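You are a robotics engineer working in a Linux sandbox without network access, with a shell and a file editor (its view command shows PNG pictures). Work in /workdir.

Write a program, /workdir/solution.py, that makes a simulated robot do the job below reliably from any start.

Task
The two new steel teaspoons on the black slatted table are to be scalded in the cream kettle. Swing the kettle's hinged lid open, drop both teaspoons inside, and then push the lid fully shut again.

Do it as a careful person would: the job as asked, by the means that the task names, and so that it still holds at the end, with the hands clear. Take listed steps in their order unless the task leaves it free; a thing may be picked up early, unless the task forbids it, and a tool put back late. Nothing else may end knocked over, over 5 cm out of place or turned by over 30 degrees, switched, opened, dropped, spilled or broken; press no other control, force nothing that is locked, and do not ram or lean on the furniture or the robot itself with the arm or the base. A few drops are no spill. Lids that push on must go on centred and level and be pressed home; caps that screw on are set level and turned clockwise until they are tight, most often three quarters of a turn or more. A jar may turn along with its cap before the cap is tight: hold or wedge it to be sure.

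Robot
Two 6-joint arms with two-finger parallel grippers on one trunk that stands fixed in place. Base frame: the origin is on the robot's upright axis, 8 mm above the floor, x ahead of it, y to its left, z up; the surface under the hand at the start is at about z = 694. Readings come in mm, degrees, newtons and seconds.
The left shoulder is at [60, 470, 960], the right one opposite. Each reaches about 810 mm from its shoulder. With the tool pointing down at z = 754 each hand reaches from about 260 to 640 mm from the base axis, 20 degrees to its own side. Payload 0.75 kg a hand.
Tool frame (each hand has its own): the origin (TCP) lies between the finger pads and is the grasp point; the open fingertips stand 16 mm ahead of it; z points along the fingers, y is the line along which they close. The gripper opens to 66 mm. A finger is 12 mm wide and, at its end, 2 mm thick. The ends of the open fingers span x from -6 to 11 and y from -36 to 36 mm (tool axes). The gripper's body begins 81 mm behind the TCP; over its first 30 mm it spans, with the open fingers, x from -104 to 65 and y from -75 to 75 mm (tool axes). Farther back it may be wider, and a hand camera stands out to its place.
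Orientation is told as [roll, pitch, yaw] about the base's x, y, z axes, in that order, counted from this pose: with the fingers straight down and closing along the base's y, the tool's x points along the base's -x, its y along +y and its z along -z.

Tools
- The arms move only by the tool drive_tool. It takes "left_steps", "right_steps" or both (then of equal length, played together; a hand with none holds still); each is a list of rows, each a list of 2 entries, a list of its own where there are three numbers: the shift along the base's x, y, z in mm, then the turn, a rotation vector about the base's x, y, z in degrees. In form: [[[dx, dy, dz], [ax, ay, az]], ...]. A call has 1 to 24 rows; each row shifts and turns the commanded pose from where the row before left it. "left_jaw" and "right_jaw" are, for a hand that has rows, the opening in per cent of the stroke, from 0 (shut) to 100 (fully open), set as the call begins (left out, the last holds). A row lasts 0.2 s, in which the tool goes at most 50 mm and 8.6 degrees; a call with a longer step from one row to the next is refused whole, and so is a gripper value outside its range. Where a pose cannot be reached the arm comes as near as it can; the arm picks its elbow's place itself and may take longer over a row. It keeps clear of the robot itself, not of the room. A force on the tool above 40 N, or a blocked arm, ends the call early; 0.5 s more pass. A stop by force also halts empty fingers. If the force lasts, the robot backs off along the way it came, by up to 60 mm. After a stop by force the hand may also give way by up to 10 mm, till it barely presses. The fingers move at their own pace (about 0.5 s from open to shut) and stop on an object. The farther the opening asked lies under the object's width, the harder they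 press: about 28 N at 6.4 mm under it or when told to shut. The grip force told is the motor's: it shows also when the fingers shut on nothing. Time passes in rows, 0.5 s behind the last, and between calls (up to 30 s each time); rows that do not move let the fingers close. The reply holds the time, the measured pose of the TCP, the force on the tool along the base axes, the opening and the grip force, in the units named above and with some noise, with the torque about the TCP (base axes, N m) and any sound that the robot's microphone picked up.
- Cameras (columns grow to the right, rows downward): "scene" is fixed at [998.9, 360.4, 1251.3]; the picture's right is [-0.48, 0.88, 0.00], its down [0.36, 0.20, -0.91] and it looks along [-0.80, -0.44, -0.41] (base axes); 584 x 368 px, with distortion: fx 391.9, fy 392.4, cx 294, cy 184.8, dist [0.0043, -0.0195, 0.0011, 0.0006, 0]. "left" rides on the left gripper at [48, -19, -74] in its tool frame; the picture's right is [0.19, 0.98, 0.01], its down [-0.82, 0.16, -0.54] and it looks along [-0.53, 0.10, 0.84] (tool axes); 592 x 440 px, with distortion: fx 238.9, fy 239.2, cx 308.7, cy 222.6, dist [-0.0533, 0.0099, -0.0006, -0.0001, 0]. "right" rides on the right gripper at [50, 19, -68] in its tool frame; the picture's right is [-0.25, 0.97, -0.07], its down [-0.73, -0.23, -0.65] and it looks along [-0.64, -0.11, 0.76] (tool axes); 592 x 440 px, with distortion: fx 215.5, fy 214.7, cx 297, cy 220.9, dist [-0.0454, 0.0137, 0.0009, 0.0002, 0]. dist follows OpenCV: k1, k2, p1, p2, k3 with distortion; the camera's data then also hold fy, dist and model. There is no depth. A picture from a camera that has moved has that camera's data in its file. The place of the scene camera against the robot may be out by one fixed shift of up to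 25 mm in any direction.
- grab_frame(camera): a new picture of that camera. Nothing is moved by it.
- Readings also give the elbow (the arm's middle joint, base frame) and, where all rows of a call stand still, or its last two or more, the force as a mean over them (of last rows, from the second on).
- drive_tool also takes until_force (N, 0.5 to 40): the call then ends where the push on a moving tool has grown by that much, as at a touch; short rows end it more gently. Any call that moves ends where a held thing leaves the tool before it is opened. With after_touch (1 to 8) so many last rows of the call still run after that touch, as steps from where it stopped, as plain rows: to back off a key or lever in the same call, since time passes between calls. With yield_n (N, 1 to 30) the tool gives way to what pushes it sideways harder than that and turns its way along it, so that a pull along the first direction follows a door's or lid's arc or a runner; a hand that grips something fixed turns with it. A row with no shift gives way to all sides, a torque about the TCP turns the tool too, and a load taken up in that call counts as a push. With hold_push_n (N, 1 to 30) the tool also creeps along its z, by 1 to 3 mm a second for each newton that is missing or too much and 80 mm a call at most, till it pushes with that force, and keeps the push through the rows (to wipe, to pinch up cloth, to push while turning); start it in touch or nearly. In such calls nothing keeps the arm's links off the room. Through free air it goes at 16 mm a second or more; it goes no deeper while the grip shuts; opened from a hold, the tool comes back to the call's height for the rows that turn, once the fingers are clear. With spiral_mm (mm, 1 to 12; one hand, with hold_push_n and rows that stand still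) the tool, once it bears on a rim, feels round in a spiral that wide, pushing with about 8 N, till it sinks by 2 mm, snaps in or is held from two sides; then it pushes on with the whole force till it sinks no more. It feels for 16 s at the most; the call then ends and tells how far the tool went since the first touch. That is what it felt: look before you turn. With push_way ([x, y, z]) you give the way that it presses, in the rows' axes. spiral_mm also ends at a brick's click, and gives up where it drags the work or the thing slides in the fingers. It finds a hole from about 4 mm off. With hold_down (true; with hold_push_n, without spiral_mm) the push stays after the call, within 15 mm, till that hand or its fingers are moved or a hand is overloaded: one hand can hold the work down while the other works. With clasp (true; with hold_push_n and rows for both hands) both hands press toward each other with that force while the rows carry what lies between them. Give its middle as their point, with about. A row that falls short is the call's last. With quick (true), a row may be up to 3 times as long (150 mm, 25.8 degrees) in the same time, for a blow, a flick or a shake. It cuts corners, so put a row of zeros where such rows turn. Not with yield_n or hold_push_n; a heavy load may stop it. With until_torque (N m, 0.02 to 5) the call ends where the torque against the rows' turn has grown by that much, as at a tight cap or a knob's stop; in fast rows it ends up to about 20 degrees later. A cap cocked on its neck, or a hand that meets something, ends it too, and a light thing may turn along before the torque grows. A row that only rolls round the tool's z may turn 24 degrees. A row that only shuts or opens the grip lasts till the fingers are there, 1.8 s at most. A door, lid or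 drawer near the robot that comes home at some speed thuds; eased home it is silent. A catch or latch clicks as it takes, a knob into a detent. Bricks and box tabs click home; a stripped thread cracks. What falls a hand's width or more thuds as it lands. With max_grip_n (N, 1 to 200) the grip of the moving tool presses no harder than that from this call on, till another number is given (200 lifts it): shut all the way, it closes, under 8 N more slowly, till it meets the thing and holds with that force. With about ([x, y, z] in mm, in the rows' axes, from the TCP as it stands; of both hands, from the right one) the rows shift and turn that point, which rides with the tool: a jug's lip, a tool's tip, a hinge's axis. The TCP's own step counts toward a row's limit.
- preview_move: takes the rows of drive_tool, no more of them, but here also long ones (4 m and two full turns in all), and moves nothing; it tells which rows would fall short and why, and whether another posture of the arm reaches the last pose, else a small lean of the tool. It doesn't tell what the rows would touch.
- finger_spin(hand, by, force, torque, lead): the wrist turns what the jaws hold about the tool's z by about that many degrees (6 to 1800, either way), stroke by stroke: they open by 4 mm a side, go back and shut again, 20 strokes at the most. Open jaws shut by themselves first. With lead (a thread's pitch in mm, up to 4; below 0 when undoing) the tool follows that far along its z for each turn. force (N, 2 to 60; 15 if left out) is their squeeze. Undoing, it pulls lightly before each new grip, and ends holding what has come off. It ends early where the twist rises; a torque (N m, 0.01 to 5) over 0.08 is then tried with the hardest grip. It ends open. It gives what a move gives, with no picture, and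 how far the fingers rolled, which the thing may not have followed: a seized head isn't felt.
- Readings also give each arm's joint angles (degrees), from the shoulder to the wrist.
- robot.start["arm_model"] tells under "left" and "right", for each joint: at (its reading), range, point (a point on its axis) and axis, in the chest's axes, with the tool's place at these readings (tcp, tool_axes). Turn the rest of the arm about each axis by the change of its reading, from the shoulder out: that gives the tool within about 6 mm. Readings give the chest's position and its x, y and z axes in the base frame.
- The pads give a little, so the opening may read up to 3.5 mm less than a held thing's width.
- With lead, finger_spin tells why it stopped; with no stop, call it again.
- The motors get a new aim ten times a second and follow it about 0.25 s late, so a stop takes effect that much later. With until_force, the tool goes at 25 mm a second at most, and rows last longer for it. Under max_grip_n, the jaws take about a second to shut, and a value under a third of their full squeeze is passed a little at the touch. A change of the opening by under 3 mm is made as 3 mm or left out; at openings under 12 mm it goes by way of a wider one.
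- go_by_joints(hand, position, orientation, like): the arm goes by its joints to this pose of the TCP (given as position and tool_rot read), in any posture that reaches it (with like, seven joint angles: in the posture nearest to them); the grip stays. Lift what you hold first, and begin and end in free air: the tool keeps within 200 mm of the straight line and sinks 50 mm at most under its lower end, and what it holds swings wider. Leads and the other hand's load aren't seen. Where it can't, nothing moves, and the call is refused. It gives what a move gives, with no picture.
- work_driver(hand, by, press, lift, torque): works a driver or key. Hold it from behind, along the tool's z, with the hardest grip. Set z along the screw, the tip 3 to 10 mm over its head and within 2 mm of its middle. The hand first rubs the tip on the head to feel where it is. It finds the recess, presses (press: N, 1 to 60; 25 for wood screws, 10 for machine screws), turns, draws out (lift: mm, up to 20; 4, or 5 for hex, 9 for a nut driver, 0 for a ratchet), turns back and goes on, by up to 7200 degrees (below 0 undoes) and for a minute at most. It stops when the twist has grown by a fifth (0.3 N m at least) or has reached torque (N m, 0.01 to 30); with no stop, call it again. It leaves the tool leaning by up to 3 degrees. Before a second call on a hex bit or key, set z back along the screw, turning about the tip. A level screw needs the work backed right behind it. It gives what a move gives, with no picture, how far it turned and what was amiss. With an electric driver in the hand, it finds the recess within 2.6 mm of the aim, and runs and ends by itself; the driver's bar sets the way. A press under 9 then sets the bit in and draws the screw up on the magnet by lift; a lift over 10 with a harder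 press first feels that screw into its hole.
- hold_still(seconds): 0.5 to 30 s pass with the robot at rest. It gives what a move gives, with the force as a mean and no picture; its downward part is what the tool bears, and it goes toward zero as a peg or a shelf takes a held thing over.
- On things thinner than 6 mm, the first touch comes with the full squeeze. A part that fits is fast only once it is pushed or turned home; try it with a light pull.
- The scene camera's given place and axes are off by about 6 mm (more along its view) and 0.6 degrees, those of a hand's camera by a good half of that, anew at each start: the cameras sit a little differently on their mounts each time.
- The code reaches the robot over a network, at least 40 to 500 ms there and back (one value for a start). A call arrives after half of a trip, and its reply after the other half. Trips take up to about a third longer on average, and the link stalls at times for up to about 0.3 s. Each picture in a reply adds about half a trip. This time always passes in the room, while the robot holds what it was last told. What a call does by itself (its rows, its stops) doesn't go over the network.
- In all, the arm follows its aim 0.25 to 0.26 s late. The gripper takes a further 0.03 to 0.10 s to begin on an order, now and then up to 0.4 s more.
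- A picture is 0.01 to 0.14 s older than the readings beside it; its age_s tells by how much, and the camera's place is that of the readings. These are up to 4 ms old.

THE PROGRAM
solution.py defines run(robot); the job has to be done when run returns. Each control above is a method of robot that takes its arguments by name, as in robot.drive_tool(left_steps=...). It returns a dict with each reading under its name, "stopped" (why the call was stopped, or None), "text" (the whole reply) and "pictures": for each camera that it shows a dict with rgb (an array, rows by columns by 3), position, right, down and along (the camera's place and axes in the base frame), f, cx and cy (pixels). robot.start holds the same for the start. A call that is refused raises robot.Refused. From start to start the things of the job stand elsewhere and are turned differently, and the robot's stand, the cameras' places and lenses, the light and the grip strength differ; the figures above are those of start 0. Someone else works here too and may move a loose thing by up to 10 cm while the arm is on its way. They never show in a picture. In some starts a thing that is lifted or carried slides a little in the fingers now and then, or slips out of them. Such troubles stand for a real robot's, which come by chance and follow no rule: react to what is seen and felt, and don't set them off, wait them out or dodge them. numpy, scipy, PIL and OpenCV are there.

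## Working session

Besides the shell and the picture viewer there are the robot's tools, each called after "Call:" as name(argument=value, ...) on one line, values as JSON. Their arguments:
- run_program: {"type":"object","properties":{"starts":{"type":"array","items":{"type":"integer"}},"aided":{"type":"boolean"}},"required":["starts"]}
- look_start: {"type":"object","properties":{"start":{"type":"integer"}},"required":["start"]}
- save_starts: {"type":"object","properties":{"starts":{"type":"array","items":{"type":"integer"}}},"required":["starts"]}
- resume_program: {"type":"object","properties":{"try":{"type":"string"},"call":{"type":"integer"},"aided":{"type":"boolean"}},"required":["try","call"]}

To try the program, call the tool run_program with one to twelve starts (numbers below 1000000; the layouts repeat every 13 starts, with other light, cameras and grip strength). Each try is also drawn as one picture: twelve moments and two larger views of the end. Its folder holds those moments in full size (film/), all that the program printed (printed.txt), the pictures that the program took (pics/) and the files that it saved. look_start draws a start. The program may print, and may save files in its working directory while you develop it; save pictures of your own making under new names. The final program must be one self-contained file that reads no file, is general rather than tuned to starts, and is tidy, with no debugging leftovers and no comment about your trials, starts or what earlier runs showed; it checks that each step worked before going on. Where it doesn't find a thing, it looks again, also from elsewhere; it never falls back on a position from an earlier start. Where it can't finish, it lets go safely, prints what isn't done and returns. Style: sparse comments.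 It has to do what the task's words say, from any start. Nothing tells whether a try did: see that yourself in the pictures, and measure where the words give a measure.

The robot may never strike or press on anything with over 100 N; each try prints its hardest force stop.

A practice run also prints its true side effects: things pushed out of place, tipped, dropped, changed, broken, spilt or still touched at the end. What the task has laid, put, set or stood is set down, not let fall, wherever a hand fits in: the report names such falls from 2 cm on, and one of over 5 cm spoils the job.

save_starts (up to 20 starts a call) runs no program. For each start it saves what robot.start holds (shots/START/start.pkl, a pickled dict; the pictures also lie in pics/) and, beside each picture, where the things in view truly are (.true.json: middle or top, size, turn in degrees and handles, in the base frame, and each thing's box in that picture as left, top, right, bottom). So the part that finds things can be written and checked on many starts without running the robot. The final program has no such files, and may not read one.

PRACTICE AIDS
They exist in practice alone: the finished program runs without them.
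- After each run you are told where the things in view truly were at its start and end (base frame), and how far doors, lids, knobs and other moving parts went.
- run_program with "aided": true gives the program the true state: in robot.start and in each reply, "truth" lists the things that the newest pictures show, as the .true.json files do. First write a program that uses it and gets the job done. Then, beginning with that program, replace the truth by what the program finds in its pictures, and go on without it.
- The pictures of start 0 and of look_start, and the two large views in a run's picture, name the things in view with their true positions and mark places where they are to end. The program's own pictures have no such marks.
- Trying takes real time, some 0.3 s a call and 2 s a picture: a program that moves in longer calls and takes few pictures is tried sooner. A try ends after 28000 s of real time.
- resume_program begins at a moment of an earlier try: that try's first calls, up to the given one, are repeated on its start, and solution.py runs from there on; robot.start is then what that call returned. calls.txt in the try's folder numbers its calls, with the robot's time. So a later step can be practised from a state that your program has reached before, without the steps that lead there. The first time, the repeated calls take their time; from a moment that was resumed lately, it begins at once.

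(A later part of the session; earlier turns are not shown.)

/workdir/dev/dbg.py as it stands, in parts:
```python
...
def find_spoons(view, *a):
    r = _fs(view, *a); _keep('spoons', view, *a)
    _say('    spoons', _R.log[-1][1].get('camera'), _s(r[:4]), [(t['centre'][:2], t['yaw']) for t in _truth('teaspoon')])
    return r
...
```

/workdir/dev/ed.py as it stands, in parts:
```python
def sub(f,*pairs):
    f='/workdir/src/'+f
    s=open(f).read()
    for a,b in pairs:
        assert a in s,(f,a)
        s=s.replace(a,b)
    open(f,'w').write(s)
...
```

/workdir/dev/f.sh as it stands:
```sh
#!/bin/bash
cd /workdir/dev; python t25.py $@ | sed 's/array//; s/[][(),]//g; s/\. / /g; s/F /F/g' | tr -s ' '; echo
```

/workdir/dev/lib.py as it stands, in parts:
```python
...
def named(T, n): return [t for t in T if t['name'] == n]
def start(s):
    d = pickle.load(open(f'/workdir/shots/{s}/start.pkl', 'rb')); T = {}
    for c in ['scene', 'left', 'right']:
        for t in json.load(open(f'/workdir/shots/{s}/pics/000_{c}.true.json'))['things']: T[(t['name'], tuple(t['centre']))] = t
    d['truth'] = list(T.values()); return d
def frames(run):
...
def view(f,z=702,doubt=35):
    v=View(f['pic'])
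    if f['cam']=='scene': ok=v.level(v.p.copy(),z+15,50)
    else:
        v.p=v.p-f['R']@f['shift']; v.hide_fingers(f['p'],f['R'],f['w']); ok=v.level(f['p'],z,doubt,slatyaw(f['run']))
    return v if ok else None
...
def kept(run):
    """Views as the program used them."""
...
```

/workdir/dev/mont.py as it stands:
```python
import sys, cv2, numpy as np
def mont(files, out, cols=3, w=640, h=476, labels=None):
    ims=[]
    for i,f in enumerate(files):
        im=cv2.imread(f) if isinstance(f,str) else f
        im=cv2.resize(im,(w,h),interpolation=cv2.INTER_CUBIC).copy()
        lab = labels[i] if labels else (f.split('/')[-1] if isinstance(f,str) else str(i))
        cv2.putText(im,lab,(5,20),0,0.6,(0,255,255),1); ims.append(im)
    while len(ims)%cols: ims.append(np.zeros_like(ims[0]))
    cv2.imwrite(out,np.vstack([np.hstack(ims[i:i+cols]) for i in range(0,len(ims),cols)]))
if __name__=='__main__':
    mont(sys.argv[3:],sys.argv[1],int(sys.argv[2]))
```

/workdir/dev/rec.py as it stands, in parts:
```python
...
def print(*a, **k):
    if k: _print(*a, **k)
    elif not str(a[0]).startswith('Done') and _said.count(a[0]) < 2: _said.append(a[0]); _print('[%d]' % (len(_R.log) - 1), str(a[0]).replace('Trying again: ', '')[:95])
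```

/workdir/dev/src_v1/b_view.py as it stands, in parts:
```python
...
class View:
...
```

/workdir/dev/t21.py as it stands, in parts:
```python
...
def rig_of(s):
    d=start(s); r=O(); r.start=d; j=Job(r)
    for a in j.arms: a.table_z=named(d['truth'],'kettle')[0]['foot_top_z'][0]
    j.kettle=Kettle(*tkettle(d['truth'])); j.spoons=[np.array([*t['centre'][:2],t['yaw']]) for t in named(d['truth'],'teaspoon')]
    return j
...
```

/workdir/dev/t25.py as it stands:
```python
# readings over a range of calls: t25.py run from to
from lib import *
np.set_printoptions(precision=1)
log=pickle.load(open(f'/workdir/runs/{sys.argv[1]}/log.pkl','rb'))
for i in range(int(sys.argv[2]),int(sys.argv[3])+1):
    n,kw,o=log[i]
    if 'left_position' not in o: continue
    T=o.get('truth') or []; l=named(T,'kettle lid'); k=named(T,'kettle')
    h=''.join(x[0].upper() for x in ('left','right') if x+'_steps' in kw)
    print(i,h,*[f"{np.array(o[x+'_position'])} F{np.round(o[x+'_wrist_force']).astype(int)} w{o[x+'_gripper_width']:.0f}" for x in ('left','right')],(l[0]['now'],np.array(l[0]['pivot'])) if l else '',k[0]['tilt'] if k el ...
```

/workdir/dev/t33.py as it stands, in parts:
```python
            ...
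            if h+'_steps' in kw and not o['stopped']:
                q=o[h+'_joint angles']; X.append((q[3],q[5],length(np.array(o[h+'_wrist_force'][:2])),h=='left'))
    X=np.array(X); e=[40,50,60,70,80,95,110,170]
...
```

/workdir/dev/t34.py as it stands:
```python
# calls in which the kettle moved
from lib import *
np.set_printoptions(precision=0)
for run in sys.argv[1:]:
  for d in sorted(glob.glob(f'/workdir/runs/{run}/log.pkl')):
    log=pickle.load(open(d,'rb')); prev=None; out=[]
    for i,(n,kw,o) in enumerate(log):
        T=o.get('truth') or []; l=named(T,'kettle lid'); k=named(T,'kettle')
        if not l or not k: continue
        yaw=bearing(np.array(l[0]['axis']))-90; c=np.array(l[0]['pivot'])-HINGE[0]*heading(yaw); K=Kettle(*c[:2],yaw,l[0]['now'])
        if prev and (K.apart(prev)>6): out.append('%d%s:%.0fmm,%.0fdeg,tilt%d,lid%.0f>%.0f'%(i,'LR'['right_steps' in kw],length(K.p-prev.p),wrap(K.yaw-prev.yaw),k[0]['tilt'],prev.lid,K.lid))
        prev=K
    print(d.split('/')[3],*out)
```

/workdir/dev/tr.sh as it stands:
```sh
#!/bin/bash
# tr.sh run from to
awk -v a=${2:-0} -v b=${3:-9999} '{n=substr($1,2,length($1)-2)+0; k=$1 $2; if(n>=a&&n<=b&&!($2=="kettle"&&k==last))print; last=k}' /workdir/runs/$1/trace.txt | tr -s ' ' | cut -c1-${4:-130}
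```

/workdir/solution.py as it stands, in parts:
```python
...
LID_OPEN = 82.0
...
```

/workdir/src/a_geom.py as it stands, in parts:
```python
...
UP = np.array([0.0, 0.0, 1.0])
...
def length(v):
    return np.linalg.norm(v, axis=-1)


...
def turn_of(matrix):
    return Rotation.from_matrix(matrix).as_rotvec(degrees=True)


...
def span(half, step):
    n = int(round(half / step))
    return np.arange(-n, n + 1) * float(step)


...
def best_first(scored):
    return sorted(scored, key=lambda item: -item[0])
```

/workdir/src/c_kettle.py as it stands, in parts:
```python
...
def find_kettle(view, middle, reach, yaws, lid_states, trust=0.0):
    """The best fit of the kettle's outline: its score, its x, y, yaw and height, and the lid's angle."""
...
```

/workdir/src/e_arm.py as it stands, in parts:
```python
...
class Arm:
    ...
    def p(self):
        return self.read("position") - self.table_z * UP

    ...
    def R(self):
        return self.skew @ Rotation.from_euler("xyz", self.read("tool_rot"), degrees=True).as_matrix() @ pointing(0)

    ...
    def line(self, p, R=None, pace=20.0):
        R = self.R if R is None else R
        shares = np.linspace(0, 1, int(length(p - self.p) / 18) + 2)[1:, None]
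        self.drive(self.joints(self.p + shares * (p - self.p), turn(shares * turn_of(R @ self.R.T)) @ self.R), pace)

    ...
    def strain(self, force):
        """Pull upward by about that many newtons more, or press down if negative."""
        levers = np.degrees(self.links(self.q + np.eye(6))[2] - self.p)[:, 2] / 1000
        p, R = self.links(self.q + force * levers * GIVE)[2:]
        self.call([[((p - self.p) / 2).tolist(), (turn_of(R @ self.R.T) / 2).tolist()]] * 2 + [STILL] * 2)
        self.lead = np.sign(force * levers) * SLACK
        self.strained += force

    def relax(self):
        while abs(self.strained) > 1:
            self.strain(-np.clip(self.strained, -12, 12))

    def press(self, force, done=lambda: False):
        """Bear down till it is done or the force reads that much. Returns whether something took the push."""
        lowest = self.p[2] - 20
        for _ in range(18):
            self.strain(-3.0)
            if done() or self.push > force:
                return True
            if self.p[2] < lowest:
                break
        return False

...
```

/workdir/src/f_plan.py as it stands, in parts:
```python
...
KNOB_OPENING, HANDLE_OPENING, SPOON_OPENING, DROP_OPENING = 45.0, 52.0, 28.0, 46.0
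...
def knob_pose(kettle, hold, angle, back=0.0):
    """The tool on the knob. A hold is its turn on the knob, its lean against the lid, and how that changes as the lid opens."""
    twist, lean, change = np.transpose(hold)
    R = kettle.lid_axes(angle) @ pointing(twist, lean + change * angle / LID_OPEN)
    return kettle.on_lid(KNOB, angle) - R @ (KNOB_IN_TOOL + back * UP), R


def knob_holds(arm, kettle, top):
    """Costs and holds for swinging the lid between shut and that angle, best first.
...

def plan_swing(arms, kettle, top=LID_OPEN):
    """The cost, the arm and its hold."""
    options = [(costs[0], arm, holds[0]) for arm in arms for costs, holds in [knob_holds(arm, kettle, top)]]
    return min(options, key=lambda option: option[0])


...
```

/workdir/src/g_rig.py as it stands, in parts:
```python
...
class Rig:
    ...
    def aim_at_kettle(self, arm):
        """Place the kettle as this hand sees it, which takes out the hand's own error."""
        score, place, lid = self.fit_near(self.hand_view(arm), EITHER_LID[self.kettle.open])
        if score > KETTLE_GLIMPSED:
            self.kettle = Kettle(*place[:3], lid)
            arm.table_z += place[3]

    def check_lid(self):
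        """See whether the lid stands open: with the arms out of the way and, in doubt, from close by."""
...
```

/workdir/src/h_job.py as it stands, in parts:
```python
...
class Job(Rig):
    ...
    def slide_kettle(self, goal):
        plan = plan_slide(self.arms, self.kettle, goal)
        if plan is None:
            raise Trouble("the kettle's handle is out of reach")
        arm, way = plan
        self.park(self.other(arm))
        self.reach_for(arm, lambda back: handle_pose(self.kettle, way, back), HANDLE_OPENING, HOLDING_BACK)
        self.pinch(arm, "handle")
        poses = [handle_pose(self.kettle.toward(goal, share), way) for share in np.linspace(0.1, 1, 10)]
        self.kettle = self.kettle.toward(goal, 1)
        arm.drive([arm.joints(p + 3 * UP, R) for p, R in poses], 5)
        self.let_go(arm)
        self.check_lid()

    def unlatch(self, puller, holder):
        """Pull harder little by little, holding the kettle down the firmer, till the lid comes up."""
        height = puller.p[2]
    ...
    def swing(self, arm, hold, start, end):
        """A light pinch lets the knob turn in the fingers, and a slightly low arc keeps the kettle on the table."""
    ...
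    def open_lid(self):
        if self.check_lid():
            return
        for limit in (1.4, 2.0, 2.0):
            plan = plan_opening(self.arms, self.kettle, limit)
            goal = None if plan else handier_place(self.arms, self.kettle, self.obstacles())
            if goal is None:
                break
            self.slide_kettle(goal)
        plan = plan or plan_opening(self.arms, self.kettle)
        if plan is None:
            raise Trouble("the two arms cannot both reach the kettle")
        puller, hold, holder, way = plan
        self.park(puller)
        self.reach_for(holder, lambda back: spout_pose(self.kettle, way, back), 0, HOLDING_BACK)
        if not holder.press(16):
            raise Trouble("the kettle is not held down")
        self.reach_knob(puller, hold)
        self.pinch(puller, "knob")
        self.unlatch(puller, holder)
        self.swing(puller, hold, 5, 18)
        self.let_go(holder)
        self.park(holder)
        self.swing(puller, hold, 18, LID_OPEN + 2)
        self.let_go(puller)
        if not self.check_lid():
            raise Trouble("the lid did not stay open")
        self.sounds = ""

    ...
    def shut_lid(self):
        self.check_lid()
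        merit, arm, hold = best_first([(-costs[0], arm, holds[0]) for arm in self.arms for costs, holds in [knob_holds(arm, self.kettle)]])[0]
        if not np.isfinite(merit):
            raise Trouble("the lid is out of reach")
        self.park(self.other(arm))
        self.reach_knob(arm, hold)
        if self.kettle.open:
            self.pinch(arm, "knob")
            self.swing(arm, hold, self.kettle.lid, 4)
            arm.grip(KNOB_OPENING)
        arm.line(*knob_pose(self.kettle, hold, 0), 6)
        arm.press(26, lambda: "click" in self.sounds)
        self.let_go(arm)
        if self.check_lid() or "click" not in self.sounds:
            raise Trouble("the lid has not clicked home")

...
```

```bash
cd /workdir/dev; cat > e.py <<'E'
from ed import *
sub('e_arm.py',
("""            self.strain(-np.clip(self.strained, -12, 12))
""","""            self.strain(-np.clip(self.strained, -12, 12))
            self.lead = -self.lead
"""),
("lowest = self.p[2] - 20","lowest = self.p[2] - 25"))
sub('g_rig.py',("arm.table_z += place[3]","arm.table_z += np.clip(place[3], -5, 5)"))
sub('h_job.py',
("for limit in (1.4, 2.0, 2.0):","for limit in (1.6, 2.2, 2.2):"),
("self.swing(puller, hold, 5, 18)","self.swing(puller, hold, 5, LID_AJAR)"),
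("self.swing(puller, hold, 18, LID_OPEN + 2)","self.swing(puller, hold, LID_AJAR, LID_OPEN + 2)"),
("""        self.check_lid()
        merit, arm, hold = best_first([(-costs[0], arm, holds[0]) for arm in self.arms for costs, holds in [knob_holds(arm, self.kettle)]])[0]
        if not np.isfinite(merit):
""","""        top = LID_OPEN if self.check_lid() else 0
        cost, arm, hold = plan_swing(self.arms, self.kettle, top)
        if not np.isfinite(cost):
"""),
("""        arm.line(*knob_pose(self.kettle, hold, 0), 6)
""","""        arm.way_out = 50 * arm.R[2], KNOB_OPENING
        arm.line(*knob_pose(self.kettle, hold, 0), 6)
"""))
sub('f_plan.py',("def plan_swing(arms, kettle, top=LID_OPEN):","def plan_swing(arms, kettle, top):"))
E
python e.py; ./mk.sh dev/dbg.py; ./tr.sh 018_start6 200 246 | grep -v kettle;
```

```text
[205] spoons right ((1.11 [438. -60. -25.8]) (0.66 [443.9 106.3 -36.8]) (0.52 [ 477.4 -25.9 -177.8]) (0.39 [387.9 40.2 -19.8])) [(
[205] > pick right [ 0. 10. 20. 5.] [438. -60. -25.8]
[208] settle right off [-0.9 -1. 0.2] F [-10.7 -14.4 5.8] w 27.9
[209] settle right off [1.2 0.7 1.4] F [-7.5 -9.1 6.4] w 27.9
[211] > deliver right
[216] settle right off [-0.2 -0.8 1.6] F [11.1 19.3 -1.5] w 1.8
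[219] settle right off [-0.7 0.9 -0.5] F [ -7.9 -14.6 1.6] w 1.8
[227] spoons left ((1.01 [438.1 121. -42.2]) (0.55 [ 596.3 156. -183.5]) (0.53 [578.4 107. 172.5]) (0.46 [ 493.5 159.3 -178.2])) [
[227] > pick left [0. 0. 0. 0.] [438.1 121. -42.2]
[230] settle left off [0.2 0.5 0.1] F [-13.5 12.4 5.4] w 27.9
[232] settle left off [ 1.5 -0.5 1.2] F [ 2.3 -3.8 3.9] w 27.9
[234] > deliver left
[238] settle left off [-0.8 -0.9 1.6] F [ 17.1 -19.7 -7.7] w 5.5
[241] settle left off [-0.6 0.2 -1.5] F [-12.2 17.8 4.5] w 5.5
[243] > shut_lid 
[246] > reach_knob right [-150. -10. -20.]
```

Call:
run_program(starts=[13,14,15,17,19,20,21,24], aided=true)

```text
start 13: the program ran to its end; ended at 457 s after 200 calls; force stops 0; side effects: none; picture: runs/019_start13/film.png
truly, at the start (base frame, mm): kettle lid middle [456.0, -113.0, 904.0], turned to -0.0 degrees (shut 0.0, open 82.0); teaspoon middle [457.0, 121.0, 712.0], turned 3.0 degrees; kettle middle [441.0, -90.0, 803.0], turned 123.0 degrees; teaspoon middle [328.0, 269.0, 712.0], turned 35.0 degrees; paper cup middle [473.0, -597.0, 761.0], turned -87.0 degrees; kettle switch middle [509.0, -17.0, 727.0], turned to -0.0 degrees (shut 0.0, open 14.0)
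truly, at the end (base frame, mm): kettle lid middle [450.0, -115.0, 904.0], turned to -0.0 degrees (shut 0.0, open 82.0); kettle middle [436.0, -91.0, 803.0], turned 121.0 degrees; paper cup middle [473.0, -597.0, 761.0], turned -87.0 degrees
truly, parts that move: kettle lid turns from 0 (shut) to 82 (open) degrees: -0 at the start, -0 to 82 on the way, -0 at the end; kettle switch turns from 0 (shut) to 14 (open) degrees: -0 at the start, -0 to -0 on the way, 0 at the end
[113] stopped in row 6 (left hand): the held thing left the tool

start 14: the program ran to its end; ended at 854 s after 434 calls; force stops 0; side effects: teaspoon on the floor; teaspoon on the floor; kettle was pushed out of place; teaspoon was dropped, not set down; teaspoon was dropped, not set down; picture: runs/019_start14/film.png
truly, at the start (base frame, mm): kettle lid middle [367.0, -168.0, 902.0], turned to -0.0 degrees (shut 0.0, open 82.0); teaspoon middle [359.0, 71.0, 710.0], turned -68.0 degrees; kettle middle [391.0, -154.0, 801.0], turned 32.0 degrees; teaspoon middle [365.0, 280.0, 710.0], turned -1.0 degrees; kettle switch middle [462.0, -223.0, 725.0], turned to -0.0 degrees (shut 0.0, open 14.0)
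truly, at the end (base frame, mm): kettle lid middle [347.0, -228.0, 902.0], turned to -0.0 degrees (shut 0.0, open 82.0); kettle middle [365.0, -207.0, 801.0], turned 50.0 degrees; paper cup middle [494.0, -580.0, 759.0], turned -51.0 degrees
truly, parts that move: kettle lid turns from 0 (shut) to 82 (open) degrees: -0 at the start, -0 to 82 on the way, -0 at the end; kettle switch turns from 0 (shut) to 14 (open) degrees: -0 at the start, -0 to -0 on the way, 0 at the end
[88] the fingers missed the teaspoon
[189] the lid did not stay open

start 15: the program ran to its end; ended at 459 s after 257 calls; force stops 1, the hardest at 40 N; side effects: none; picture: runs/019_start15/film.png
truly, at the start (base frame, mm): kettle lid middle [501.0, -285.0, 894.0], turned to -0.0 degrees (shut 0.0, open 82.0); teaspoon middle [417.0, -25.0, 702.0], turned 49.0 degrees; kettle middle [509.0, -258.0, 793.0], turned 75.0 degrees; teaspoon middle [413.0, 162.0, 702.0], turned -50.0 degrees
truly, at the end (base frame, mm): kettle lid middle [497.0, -284.0, 894.0], turned to -0.0 degrees (shut 0.0, open 82.0); kettle middle [505.0, -257.0, 793.0], turned 74.0 degrees; teaspoon middle [490.0, -278.0, 722.0], turned 42.0 degrees; paper cup middle [408.0, -734.0, 751.0], turned -71.0 degrees
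truly, parts that move: kettle lid turns from 0 (shut) to 82 (open) degrees: -0 at the start, -0 to 82 on the way, -0 at the end; kettle switch turns from 0 (shut) to 14 (open) degrees: -0 at the start, -0 to -0 on the way, 0 at the end
[83] stopped in row 2 (left hand): the force on the tool passed its limit at 40 N (the readings are

start 17: the program ran to its end; ended at 737 s after 393 calls; force stops 0; side effects: none; picture: runs/019_start17/film.png
truly, at the start (base frame, mm): kettle lid middle [496.0, -257.0, 895.0], turned to -0.0 degrees (shut 0.0, open 82.0); teaspoon middle [365.0, 91.0, 703.0], turned -18.0 degrees; kettle middle [493.0, -229.0, 794.0], turned 97.0 degrees; teaspoon middle [452.0, 241.0, 703.0], turned 119.0 degrees; kettle switch middle [586.0, -193.0, 718.0], turned to -0.0 degrees (shut 0.0, open 14.0)
truly, at the end (base frame, mm): kettle lid middle [493.0, -254.0, 895.0], turned to -0.0 degrees (shut 0.0, open 82.0); teaspoon middle [365.0, 91.0, 703.0], turned -18.0 degrees; kettle middle [490.0, -226.0, 794.0], turned 98.0 degrees; teaspoon middle [452.0, 241.0, 703.0], turned 119.0 degrees; paper cup middle [391.0, -663.0, 752.0], turned -108.0 degrees; burnt milk pan middle [592.0, -596.0, 745.0], turned -45.0 degrees
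truly, parts that move: kettle lid turns from 0 (shut) to 82 (open) degrees: -0 at the start, -0 to 82 on the way, -0 at the end; kettle switch turns from 0 (shut) to 14 (open) degrees: -0 at the start, -0 to -0 on the way, 0 at the end
[73] the fingers missed the knob
[165] the lid did not stay open
[205] the fingers missed the knob
[256] stopped in row 4 (right hand): the held thing left the tool
[363] Giving up: the fingers missed the knob. Not done: open the lid, drop both teaspoons in, push th

start 19: the program ran to its end; ended at 362 s after 210 calls; force stops 0; side effects: none; picture: runs/019_start19/film.png
truly, at the start (base frame, mm): kettle lid middle [437.0, -203.0, 891.0], turned to -0.0 degrees (shut 0.0, open 82.0); teaspoon middle [435.0, -49.0, 699.0], turned -26.0 degrees; kettle middle [465.0, -210.0, 790.0], turned -13.0 degrees; teaspoon middle [437.0, 118.0, 699.0], turned -42.0 degrees; kettle switch middle [465.0, -310.0, 714.0], turned to -0.0 degrees (shut 0.0, open 14.0)
truly, at the end (base frame, mm): kettle lid middle [430.0, -202.0, 891.0], turned to -0.0 degrees (shut 0.0, open 82.0); kettle middle [457.0, -210.0, 790.0], turned -15.0 degrees; teaspoon middle [412.0, -209.0, 713.0], turned 119.0 degrees; paper cup middle [446.0, -738.0, 748.0], turned -118.0 degrees
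truly, parts that move: kettle lid turns from 0 (shut) to 82 (open) degrees: -0 at the start, -0 to 82 on the way, -0 at the end; kettle switch turns from 0 (shut) to 14 (open) degrees: -0 at the start, -0 to -0 on the way, 0 at the end
[140] the fingers missed the knob
[161] stopped in row 12 (right hand): the held thing left the tool

start 20: the program ran to its end; ended at 343 s after 186 calls; force stops 0; side effects: none; picture: runs/019_start20/film.png
truly, at the start (base frame, mm): kettle lid middle [401.0, -64.0, 908.0], turned to -0.0 degrees (shut 0.0, open 82.0); teaspoon middle [297.0, 100.0, 717.0], turned -11.0 degrees; kettle middle [375.0, -54.0, 808.0], turned 160.0 degrees; teaspoon middle [419.0, 200.0, 717.0], turned -106.0 degrees; kettle switch middle [385.0, 45.0, 732.0], turned to -0.0 degrees (shut 0.0, open 14.0)
truly, at the end (base frame, mm): kettle lid middle [363.0, -153.0, 908.0], turned to -0.0 degrees (shut 0.0, open 82.0); kettle middle [336.0, -147.0, 808.0], turned 170.0 degrees; teaspoon middle [385.0, -163.0, 731.0], turned -124.0 degrees; paper cup middle [379.0, -671.0, 766.0], turned -67.0 degrees
truly, parts that move: kettle lid turns from 0 (shut) to 82 (open) degrees: -0 at the start, -0 to 82 on the way, -0 at the end; kettle switch turns from 0 (shut) to 14 (open) degrees: -0 at the start, -0 to -0 on the way, 0 at the end
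[18] the kettle has moved

start 21: the program ran to its end; ended at 376 s after 181 calls; force stops 0; side effects: none; picture: runs/019_start21/film.png
truly, at the start (base frame, mm): kettle lid middle [544.0, -94.0, 897.0], turned to -0.0 degrees (shut 0.0, open 82.0); teaspoon middle [391.0, 62.0, 705.0], turned -35.0 degrees; kettle middle [530.0, -118.0, 796.0], turned -118.0 degrees; teaspoon middle [431.0, 274.0, 705.0], turned 73.0 degrees; paper cup middle [490.0, -551.0, 754.0], turned -88.0 degrees
truly, at the end (base frame, mm): kettle lid middle [544.0, -100.0, 897.0], turned to -0.0 degrees (shut 0.0, open 82.0); kettle middle [534.0, -126.0, 796.0], turned -110.0 degrees; paper cup middle [490.0, -551.0, 754.0], turned -88.0 degrees
truly, parts that move: kettle lid turns from 0 (shut) to 82 (open) degrees: -0 at the start, -0 to 81.8 on the way, -0 at the end; kettle switch turns from 0 (shut) to 14 (open) degrees: -0 at the start, -0 to -0 on the way, 0 at the end

start 24: the program ran to its end; ended at 319 s after 177 calls; force stops 0; side effects: none; picture: runs/019_start24/film.png
truly, at the start (base frame, mm): kettle lid middle [418.0, -245.0, 903.0], turned to -0.0 degrees (shut 0.0, open 82.0); teaspoon middle [388.0, 4.0, 711.0], turned 156.0 degrees; kettle middle [390.0, -247.0, 802.0], turned -176.0 degrees; teaspoon middle [508.0, 23.0, 711.0], turned -98.0 degrees; kettle switch middle [360.0, -152.0, 726.0], turned to -0.0 degrees (shut 0.0, open 14.0)
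truly, at the end (base frame, mm): kettle lid middle [416.0, -241.0, 903.0], turned to -0.0 degrees (shut 0.0, open 82.0); teaspoon middle [430.0, -250.0, 726.0], turned 37.0 degrees; kettle middle [388.0, -243.0, 802.0], turned -175.0 degrees; teaspoon middle [425.0, -235.0, 726.0], turned 104.0 degrees; paper cup middle [465.0, -685.0, 760.0], turned -73.0 degrees
truly, parts that move: kettle lid turns from 0 (shut) to 82 (open) degrees: -0 at the start, -0 to 82 on the way, -0 at the end; kettle switch turns from 0 (shut) to 14 (open) degrees: -0 at the start, -0 to -0 on the way, 0 at the end
```

```bash
cd /workdir/dev; python t34.py '019*'; ./tr.sh 019_start17 54 76 130; ./f.sh 019_start17 66 75; ./tr.sh 019_start17 76 260 130 | grep -v -e kettle -e settle -e stand_back
```

```text
019_start13 33L:56mm,-57deg,tilt0,lid-0>-0 71L:8mm,0deg,tilt2,lid17>34 195L:48mm,55deg,tilt0,lid-0>-0
019_start14 27R:32mm,-1deg,tilt0,lid-0>-0 132R:8mm,1deg,tilt0,lid-0>-0 184L:15mm,-5deg,tilt4,lid69>82 185L:13mm,0deg,tilt0,lid82>3 248L:30mm,11deg,tilt0,lid82>40 249L:44mm,14deg,tilt0,lid40>3 287R:61mm,-17deg,tilt0,lid-0>-0 336L:6mm,0deg,tilt0,lid82>82 430R:98mm,26deg,tilt2,lid-0>-0
019_start15 34R:86mm,-99deg,tilt0,lid-0>-0 141R:6mm,0deg,tilt0,lid82>82 252R:84mm,98deg,tilt0,lid-0>-0
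019_start17 32R:44mm,-91deg,tilt0,lid-0>-0 33R:13mm,-29deg,tilt0,lid-0>-0 93R:6mm,-14deg,tilt0,lid-0>-0 149R:8mm,-2deg,tilt2,lid48>71 150R:17mm,5deg,tilt5,lid71>82 151R:24mm,3deg,tilt0,lid82>3 332R:7mm,0deg,tilt2,lid-0>-0 364R:9mm,0deg,tilt2,lid-0>-0 381R:52mm,84deg,tilt0,lid-0>-0 382R:30mm,50deg,tilt0,lid-0>-0
019_start19 66R:8mm,0deg,tilt3,lid35>53 135R:17mm,2deg,tilt0,lid80>78 138R:10mm,2deg,tilt0,lid78>81 150R:7mm,2deg,tilt0,lid82>78 154R:18mm,3deg,tilt0,lid80>77 206R:54mm,-10deg,tilt0,lid-0>-0
019_start20 16R:95mm,6deg,tilt1,lid-0>-0 37R:4mm,18deg,tilt0,lid-0>-0 82R:6mm,-1deg,tilt0,lid3>15 88R:11mm,-3deg,tilt0,lid15>36 89R:7mm,0deg,tilt0,lid36>60 156R:14mm,4deg,tilt3,lid52>16 157R:6mm,3deg,tilt1,lid16>2 158R:6mm,1deg,tilt0,lid2>3 181R:9mm,-23deg,tilt0,lid-0>-0
019_start21 172R:12mm,3deg,tilt3,lid51>10 173R:10mm,1deg,tilt0,lid10>2
019_start24 27R:10mm,59deg,tilt1,lid-0>-0 82R:12mm,-5deg,tilt2,lid68>82 83R:8mm,-2deg,tilt0,lid82>82 148R:7mm,0deg,tilt2,lid52>16 149R:7mm,4deg,tilt0,lid16>2 173R:6mm,-53deg,tilt1,lid-0>-0
[58] settle left off [ 2.6 -0.6 2.5] F [ 9.6 -22.2 2.5] w 0.0
[63] press left True F [ 0.8 2.4 20.2] strained -15 tip [ 402.1 -188.9 198.5]
[63] > reach_knob right [-75. -50. 0.]
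[66] kettle scene (0.15 [ 463.7 -217.1 -21. -2. ] 0.00) err [6.5 0.6] 3.8 true lid -0.0
[67] kettle right (-0.02 [ 450.7 -217.1 -23.8 -4.5] 0.00) err [-6.5 0.6] 1.0 true lid -0.0
[69] settle right off [ 1.1 1.7 -0.8] F [-14.6 -2. 0.8] w 44.5
[70] kettle scene (0.16 [ 463.2 -218.6 -21. -2.5] 0.00) err [ 6. -0.9] 3.8 true lid -0.0
[71] kettle right (-0.01 [ 456.4 -216.1 -21.8 -0.5] 0.00) err [-0.7 1.6] 3.0 true lid -0.0
[72] settle right off [-0.1 1.2 0.2] F [-10.4 -5.3 2.5] w 44.5
[73] > stand_back 
68 R 390.5 -178.5 900.4 F 6 -14 21 w0 445.3 -234.8 938 F-12 -5 2 w44 -0.0 512 -243 895 0 
69 R 390.5 -178.5 900.4 F 6 -14 21 w0 449.2 -233.6 940.6 F-15 -2 1 w44 -0.0 512 -243 895 0 
72 R 390.5 -178.5 900.4 F 6 -14 21 w0 449.3 -218.4 927.1 F-10 -5 2 w44 -0.0 512 -243 895 0 
73 R 390.5 -178.5 900.4 F 5 -14 21 w0 450.5 -217.4 928.1 F-6 -2 2 w0 -0.0 512 -243 895 0 
74 R 390.6 -178.5 900.4 F 6 -14 20 w0 450.4 -217.6 927.7 F-13 -2 1 w45 -0.0 512 -243 895 0 
75 R 390.6 -178.5 900.4 F 6 -14 21 w0 447.6 -253.1 952.1 F15 4 -4 w45 -0.0 512 -243 895 0 

[81] > open_lid 
[92] pinch 23.0
[116] press left True F [-1.6 5.2 18. ] strained -9 tip [ 403.8 -172.2 199.2]
[116] > reach_knob right [-60. -40. 0.]
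[130] pinch 22.7
[141] unlatch F [ 2.7 -5. -13.4]
[141] > swing right [-60. -40. 0.] 5 18.00
[146] > swing right [-60. -40. 0.] 18.00 84.00
[166] > open_lid 
[190] press left True F [ 5.9 -7.3 18.4] strained -12 tip [ 385.2 -183.4 197.8]
[190] > reach_knob right [-75. -50. 0.]
[212] > open_lid 
[234] press left True F [ 3.4 -1.5 18.4] strained -12 tip [ 382.2 -181.8 198.4]
[234] > reach_knob right [-75. -40. 0.]
[249] pinch 21.0
```

```bash
cd /workdir/dev; cat t24.py t37.py; python t24.py 3 019_start17:67,71,128,129,202,203,246,247; python t37.py 019_start17 | head -40
```

```text
# frames with the true kettle outline (green) and mask
from lib import *
ims=[];L=[]
for a in sys.argv[2:]:
    run,ids=a.split(':'); ids=list(map(int,ids.split(',')))
    for v in kept(run):
        if v.i in ids and v.name not in L:
            im=show(v); im[cv2.Canny((v.clear*255).astype(np.uint8),50,100)>0]=(0,0,255)
            if v.k is not None:
                dots(im,v,placed(top_outline(v.lid)[0],v.k)[0],1,(0,255,0),14)
                dots(im,v,placed(np.linspace([66,0,178.7],[102,0,178.7],8),v.k)[0],1,(255,0,0),14)
            ims.append(im); L.append(v.name)
mont(ims,'m1.png',int(sys.argv[1]),592,440,L)
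# the true knob in (read) tool axes while it is pinched
from lib import *
np.set_printoptions(precision=0)
for run in sys.argv[1:]:
    log=pickle.load(open(f'/workdir/runs/{run}/log.pkl','rb')); last=None; print(run)
    for i,(n,kw,o) in enumerate(log):
        T=o.get('truth') or []; l=named(T,'kettle lid'); k=named(T,'kettle')
        if 'left_position' not in o or not l or not k: continue
        l=l[0]; yaw=bearing(np.array(l['axis']))-90; h='left' if 'left_steps' in kw else 'right'
        kn=np.array(l['handle']) if 'handle' in l else l['pivot']+about('z',yaw)@about('y',l['now'])@(KNOB-HINGE)
        v=(kn-o[h+'_position'])@tool_R(o[h+'_tool_rot']); w=o[h+'_gripper_width']
        if length(v)<30 and 10<w<30:
            if last is None: c0=np.array(l['pivot'])
            if last is None or abs(l['now']-last)>2: print(' ',i,h[0],v,'lid %.0f w %.1f f %.0f'%(l['now'],w,o[h+'_finger_force']),'tilt',k[0]['tilt'],'hinge',(l['pivot']-c0)@about('z',yaw),'Fz %.0f'%o[h+'_wrist_force'][2]); last=l['now']
        elif length(v)<30: last=None
print(l)
019_start17
  130 r [ 9.  9. -6.] lid -0 w 22.7 f 24 tilt 0 hinge [0. 0. 0.] Fz -0
  141 r [ 8.  9. -7.] lid 12 w 21.6 f 24 tilt 1 hinge [1. 8. 1.] Fz -13
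  142 r [ 8. 10. -8.] lid 14 w 21.6 f 8 tilt 1 hinge [1. 9. 2.] Fz -10
  143 r [ 14.   9. -11.] lid 26 w 22.1 f 9 tilt 1 hinge [-0.  7.  2.] Fz -3
  148 r [ 18.   3. -13.] lid 48 w 21.8 f 9 tilt 0 hinge [-6.  6.  0.] Fz 0
  149 r [ 21.  -4. -12.] lid 71 w 21.6 f 7 tilt 2 hinge [-1. -2.  1.] Fz 2
  150 r [ 19. -14.  -8.] lid 82 w 22.1 f 9 tilt 5 hinge [11. -9.  1.] Fz 3
  249 r [-1. 10.  6.] lid 2 w 21.0 f 24 tilt 0 hinge [0. 0. 0.] Fz 6
{'name': 'kettle lid', 'centre': [493.0, -254.0, 895.0], 'handles': [[496.0, -270.0, 918.0]], 'moves': 'turns', 'axis': [-0.99, -0.13, 0.0], 'pivot': [486.0, -196.0, 895.0], 'now': -0.0, 'shut_open': [0.0, 82.0]}
```

View /workdir/dev/m1.png

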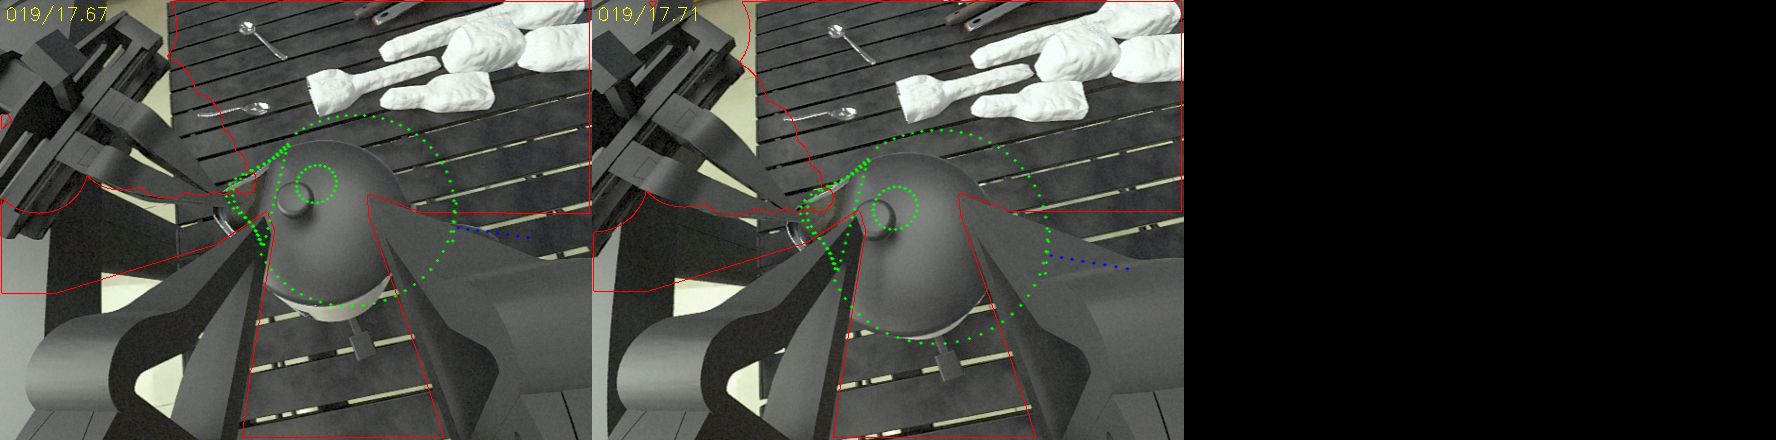

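```bash
cd /workdir/dev; sed -n 60,80p lib.py; cat > t43.py <<'E'
# close hand views: the narrow fit against one over heights and a wider reach
from lib import *
np.set_printoptions(precision=0)
for d in sorted(glob.glob('/workdir/runs/'+sys.argv[1])):
    run=os.path.basename(d); out=[]
    for v in kept(run):
        if v.kind!='kettle' or v.cam=='scene' or len(v.a)<5: continue
        mid,reach,yaws,lids,trust=v.a
        n=find_kettle(v,*v.a); best=None
        for dz in (-24,-12,0,12,24):
            w=copy(v); w.p=v.p-dz*UP
            f=find_kettle(w,mid,[24,24],yaws,lids,0.3); f[1][3]+=dz
            if best is None or f[0]>best[0]: best=f
        off=best[1]-[*mid[:2],np.mean(yaws),0]
        out.append(f"{v.i}{v.cam[0]}{'o' if lids[0][0] else ''} {n[0]:.2f}"+(f">{best[0]:.2f}{off}" if length(best[1]-n[1])>5 else ''))
    print(run[4:],' | '.join(out),flush=True)
E
(python t43.py '019*1[3-7]' > o1.txt & python t43.py '019*[12][0149]' > o2.txt; wait); cat o1.txt o2.txt | sort -u | tr -s ' ' | sed 's/\. / /g; s/\.\]/]/g'
```

```text
        cam=log[i][1]['camera']; v=View(log[i][2]['pictures'][cam]); v.p,v.R=p,R
        v.clear=np.unpackbits(clear)[:v.log.size].reshape(v.log.shape).astype(np.float32)
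        v.kind,v.i,v.cam,v.args,v.truth,v.name=kind,i,cam,a,log[i][2].get('truth') or [],f"{run.replace('_start','/')}.{i}"
        v.st=next(o for n,kw,o in log[i::-1] if 'left_position' in o)
        t=named(v.truth,'kettle lid'); v.k=None
        if t:
            yaw=bearing(np.array(t[0]['axis']))-90; c=np.array(t[0]['pivot'])-HINGE[0]*heading(yaw); v.k=np.array([c[0],c[1],yaw,0]); v.lid=t[0]['now']
        out.append(v)
    return out
def cropat(v,P,mark=None,f=1.15):
    im=show(v,2)
    if mark is not None: dots(im,v,mark,2)
    u=np.clip(v.project(P),0,v.log.shape[::-1])*2; m=(u.min(0)+u.max(0))/2; w=int(max(np.ptp(u,axis=0).max()*f,100)); return cv2.getRectSubPix(im,(min(w,1200),)*2,tuple(m))Traceback (most recent call last):
  File "/workdir/dev/t43.py", line 7, in <module>
    if v.kind!='kettle' or v.cam=='scene' or len(v.a)<5: continue
                                                 ^^^
AttributeError: 'View' object has no attribute 'a'
Traceback (most recent call last):
  File "/workdir/dev/t43.py", line 7, in <module>
    if v.kind!='kettle' or v.cam=='scene' or len(v.a)<5: continue
                                                 ^^^
AttributeError: 'View' object has no attribute 'a'
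```

```bash
cd /workdir/dev; sed -i 's/v\.a\b/v.args/g' t43.py; (python t43.py '019*1[3-7]' > o1.txt & python t43.py '019*[12][019]' > o2.txt; wait); cat o1.txt o2.txt | sort -u | tr -s ' ' | sed 's/\. / /g; s/\.\]/]/g'
```

```text
start13 22l 0.21 | 29l 0.21 | 42r 0.15 | 45r 0.13 | 53l 0.13 | 57l 0.11 | 151lo 0.09 | 158lo 0.09 | 181l 0.15 | 188l 0.14
start14 19r 0.05 | 22r 0.03>0.03[-0 -1 -0 10] | 35r 0.14 | 38r 0.12 | 48l 0.16 | 55l 0.14 | 126r 0.06 | 129r 0.04 | 141r 0.20 | 146r 0.16 | 156l 0.13 | 163l 0.11 | 195r 0.15 | 198r 0.14 | 206l 0.13 | 209l 0.12 | 273r 0.12 | 273ro 0.10 | 277r 0.07 | 282r 0.06 | 294r 0.18 | 294ro 0.11 | 298r 0.16 | 301r 0.13 | 308l 0.11 | 315l 0.10 | 384lo 0.09 | 391lo 0.11 | 419r 0.10 | 423r 0.08
start15 21r 0.06 | 27r 0.06 | 43l 0.04 | 49l 0.09 | 62r 0.16 | 65r 0.10>0.10[ 2 -2 -4 -8] | 96l 0.00 | 103l -0.00 | 113r 0.11 | 116r 0.10 | 148r 0.15 | 148ro 0.22 | 152r 0.17 | 152ro 0.27 | 179r 0.18 | 179ro 0.25 | 204r 0.17 | 204ro 0.25 | 209ro 0.05 | 215ro 0.06 | 244r 0.06 | 248r 0.06
start17 17r 0.22 | 17ro 0.13 | 21r 0.05 | 27r 0.05 | 40r 0.22 | 40ro 0.12 | 46l 0.13 | 53l 0.12 | 67r -0.02>0.04[-24 4 -0 -21] | 71r -0.01>0.02[-22 6 -1 -21] | 86r 0.06>0.07[ -6 1 -4 -25] | 89r 0.04 | 101l 0.08 | 108l 0.10 | 120r 0.09 | 124r 0.06>0.07[-15 5 -2 -7] | 158r 0.02>0.07[ 0 8 -1 28] | 158ro -0.01 | 169r 0.17 | 169ro 0.11 | 174l 0.10 | 181l 0.09 | 194r -0.03>0.06[-20 2 -1 -14] | 199r -0.00>0.06[-19 3 0 -14] | 216r 0.17 | 216ro 0.12 | 221l 0.10 | 225l 0.10 | 238r 0.02>0.06[-16 -0 -2 -11] | 243r 0.03>0.07[-15 2 -2 -11] | 268l 0.08>0.09[-0 6 -1 8] | 273l 0.08 | 286r -0.04>0.06[-22 3 0 -13] | 290r -0.01>0.04[-20 6 3 -11] | 309l 0.10 | 314l 0.12 | 324r 0.01>0.08[-18 1 -0 -22] | 327r 0.01>0.07[-18 4 -2 -24] | 343l 0.10 | 347l 0.12 | 357r 0.02>0.08[-15 0 -1 -12]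 | 361r 0.01>0.07[-18 4 -0 -24] | 375r 0.06 | 378r 0.05
start19 20l 0.07 | 27l 0.10 | 40r 0.14 | 44r 0.15 | 127ro 0.01>0.09[18 -5 -1 14] | 134ro 0.02 | 149ro -0.00>0.10[24 -8 2 13] | 153ro 0.03 | 170r 0.14 | 173r 0.12 | 196r 0.07 | 199r 0.07>0.08[ 3 -1 0 -24]
start20 26r 0.12>0.12[ -1 1 -2 -11] | 30r 0.11 | 46l 0.14 | 49l 0.13 | 65r 0.15 | 70r 0.12 | 146ro 0.14 | 149ro 0.09 | 174r 0.08>0.08[ 1 -2 4 -10] | 177r 0.08>0.08[ 0 -1 3 -9]
start21 29l 0.08 | 35l 0.09 | 45r 0.15 | 48r 0.12 | 160ro 0.11 | 164ro 0.08
```

```bash
cd /workdir/dev; cat > t44.py <<'E'
# per hand view: skew, believed table height, fit error against truth
from lib import *
np.set_printoptions(precision=0)
run,h=sys.argv[1:3]; seen=set()
log=pickle.load(open(f'/workdir/runs/{run}/log.pkl','rb')); z0=named(log[0][2]['truth'],'kettle')[0]['foot_top_z'][0]
F={f['i']:f for f in frames(run)}
for v in kept(run):
    if v.kind!='kettle' or v.cam!=h or v.i in seen or v.k is None or v.i>int(sys.argv[3]): continue
    seen.add(v.i); raw=View(log[v.i][2]['pictures'][h]); S=v.R@raw.R.T; f=F[v.i]; p=f['p']
    tz=(p+S@(raw.p-f['R']@f['shift']-p)-v.p)[2]
    w=view(f,z0,35); best=None
    for dz in (-24,-12,0,12,24):
        u=copy(v); u.p=v.p-dz*UP
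        g=find_kettle(u,v.k,[28,28],v.k[2]+span(8,4),[[v.lid]],0.1); g[1][3]+=dz
        if best is None or g[0]>best[0]: best=g
    print(v.i,'q',np.array(v.st[h+'_joint angles']),'skew',turn_of(S),'tz %.0f'%(tz-z0),'free',w and (turn_of(w.skew),round(w.table_z-z0)),'fit %.2f'%best[0],best[1]-v.k)
print(f['shift'])
E
(python t44.py 019_start17 right 250 > o1.txt & python t44.py 019_start19 right 200 > o2.txt; wait); cat o1.txt o2.txt | tr -s ' ' | sed 's/\. / /g; s/\.\]/]/g; s/\.,/,/g; s/array//'
```

```text
8 q [ 38 18 0 62 -11 98 82] skew [4 3 1] tz 2 free (([4, 3, 1]), 2) fit 0.22 [1 4 2 2]
17 q [ -3 20 0 74 31 92 -42] skew [ 6 -1 -0] tz -9 free (([ 6, -1, -0]), -9) fit 0.22 [-4 -1 -2 4]
21 q [ 32 35 0 66 6 80 -65] skew [ 5 3 -1] tz -4 free (([ 5, 3, -1]), -4) fit 0.05 [ 0 4 -1 -0]
27 q [ 33 34 0 70 4 71 -66] skew [ 4 2 -1] tz -3 free (([ 4, 2, -1]), -3) fit 0.03 [ 2 7 0 -2]
40 q [ 63 17 0 80 -39 93 41] skew [ 2 5 -1] tz 8 free (([ 2, 5, -1]), 8) fit 0.23 [1 9 0 3]
67 q [ 12 10 0 112 59 54 71] skew [ 2 5 -1] tz 8 free (([ 4, -1, -3]), -9) fit 0.08 [-20 3 0 -22]
71 q [ 14 13 0 111 61 52 68] skew [ 2 5 -1] tz 8 free (([ 4, -0, -3]), -9) fit 0.06 [-19 3 -1 -21]
86 q [19 35 0 64 11 79 36] skew [ 5 1 -1] tz -4 free (([ 5, 1, -1]), -4) fit 0.07 [ -2 -1 2 -26]
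89 q [20 38 0 63 9 80 40] skew [ 5 1 -1] tz -3 free (([ 5, 1, -1]), -3) fit 0.06 [-1 1 -2 -0]
120 q [ 19 9 0 108 38 52 96] skew [ 4 0 -2] tz -7 free (([ 4, 0, -2]), -7) fit 0.11 [-6 5 -1 -3]
124 q [ 21 13 0 107 42 50 92] skew [ 4 0 -3] tz -7 free (([ 4, 0, -3]), -7) fit 0.09 [-9 5 -3 -7]
158 q [ 64 16 0 81 -37 93 41] skew [ 4 0 -3] tz -9 free (([ 2, 5, -1]), 8) fit 0.09 [13 7 -4 17]
162 q [ 60 28 0 60 -36 106 -18] skew [ 4 0 -3] tz -9 free (([ 2, 5, -0]), 8) fit 0.10 [ 8 10 -3 28]
164 q [39 9 0 79 -8 87 22] skew [4 3 0] tz 1 free (([4, 3, 0]), 1) fit 0.19 [ 3 -0 0 1]
169 q [ 65 16 0 81 -38 95 45] skew [ 2 5 -1] tz 9 free (([ 2, 5, -1]), 9) fit 0.22 [1 8 0 2]
194 q [ 13 8 0 115 59 54 70] skew [ 2 5 -1] tz 9 free (([ 4, -1, -3]), -9) fit 0.07 [-17 2 1 -15]
199 q [ 15 10 0 115 63 50 68] skew [ 2 5 -1] tz 9 free (([ 4, -0, -3]), -9) fit 0.06 [-19 3 -2 -23]
216 q [ 66 13 0 81 -39 94 45] skew [ 2 5 -0] tz 9 free (([ 2, 5, -1]), 9) fit 0.21 [ 1 10 0 2]
238 q [ 19 6 0 111 44 51 88] skew [ 2 5 -0] tz 9 free (([ 4, 0, -2]), -8) fit 0.08 [-15 1 -0 -24]
243 q [ 21 8 0 112 47 45 88] skew [ 2 5 -0] tz 9 free (([ 4, 0, -3]), -8) fit 0.09 [-14 4 0 -25]
[-7 -1 5]
8 q [44 5 0 80 -6 88 44] skew [-2 -3 1] tz -0 free (([-2, -3, 1]), 0) fit 0.25 [-4 -3 -1 -1]
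40 q [ 8 16 0 114 71 67 61] skew [-3 -2 3] tz 12 free (([-3, -2, 3]), 12) fit 0.14 [12 -7 1 -0]
44 q [ 9 20 0 111 74 68 56] skew [-3 -2 3] tz 12 free (([-3, -2, 3]), 12) fit 0.16 [13 -7 1 -1]
127 q [ 2 49 0 68 79 107 -32] skew [-1 -3 4] tz -1 free None fit 0.12 [ 13 -12 0 12]
134 q [ 4 48 0 69 79 104 -33] skew [-1 -3 4] tz -1 free (([ 0, -0, 5]), 36) fit 0.12 [14 -8 -0 13]
149 q [ 6 49 0 69 80 106 -32] skew [-1 -3 4] tz -1 free None fit 0.14 [13 -9 -0 13]
153 q [ 9 48 0 71 80 103 -34] skew [-1 -3 4] tz -1 free None fit 0.14 [16 -6 -1 12]
170 q [ 42 21 0 80 3 83 -115] skew [-2 -3 2] tz 3 free (([-2, -3, 2]), 3) fit 0.16 [-2 -1 -2 -3]
173 q [ 43 21 0 83 3 77 -116] skew [-2 -3 3] tz 2 free (([-2, -3, 3]), 2) fit 0.13 [-1 -3 -0 -0]
196 q [28 39 0 59 17 87 34] skew [-3 -3 2] tz 6 free (([-3, -3, 2]), 6) fit 0.08 [ 2 -3 -4 0]
199 q [28 41 0 60 18 84 31] skew [-3 -3 2] tz 6 free (([-3, -3, 2]), 6) fit 0.08 [ 4 -4 -0 -26]
[-3 -0 1]
```

```bash
cd /workdir/dev; cat > t45.py <<'E'
# collect hand pose errors (skew, height, xy by kettle or spoon) from aided runs
from lib import *
out={}
for d in sorted(glob.glob('/workdir/runs/'+sys.argv[1])):
    run=os.path.basename(d); seen=set()
    log=pickle.load(open(f'{d}/log.pkl','rb')); z0=named(log[0][2]['truth'],'kettle')[0]['foot_top_z'][0]
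    F={f['i']:f for f in frames(run)}
    for v in kept(run):
        if v.cam=='scene' or v.i in seen: continue
        seen.add(v.i); f=F[v.i]; w=view(f,z0,30); xy=None; sc=0
        if w is None: continue
        w.clear=v.clear; w.fields={}
        if v.kind=='kettle' and v.k is not None:
            sc,g,_=find_kettle(w,v.k,[24,24],v.k[2]+span(8,4),[[v.lid]],0.1)
            if sc>0.08: xy=v.k[:2]-g[:2]
        elif v.kind=='spoons' and v.args[1][0]==170:
            for sc,g in find_spoons(w,v.args[0],[60,60])[:1]:
                for t in named(v.truth,'teaspoon'):
                    if sc>.8 and length(t['centre'][:2]-g[:2])<30: xy=t['centre'][:2]-g[:2]
        out.setdefault((run,v.cam),[]).append(dict(i=v.i,p=f['p'],R=f['R'],q=np.array(v.st[v.cam+'_joint angles']),skew=turn_of(w.skew),dz=z0-w.table_z,xy=xy,sc=sc,kind=v.kind))
pickle.dump(out,open(sys.argv[2],'wb'))
E
(python t45.py '019*' e19.pkl & python t45.py '01[78]*' e18.pkl; wait); python - <<'E'
import pickle,numpy as np
d=pickle.load(open('/workdir/shots/0/start.pkl','rb'))
print({k:(np.round(v,2).tolist() if not isinstance(v,(str,dict)) else v) for k,v in d['arm_model']['right'].items()})
E
```

```text
Traceback (most recent call last):
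  File "<stdin>", line 3, in <module>
numpy._core._exceptions._UFuncOutputCastingError: Cannot cast ufunc 'multiply' output from dtype('float64') to dtype('bool') with casting rule 'same_kind'
```

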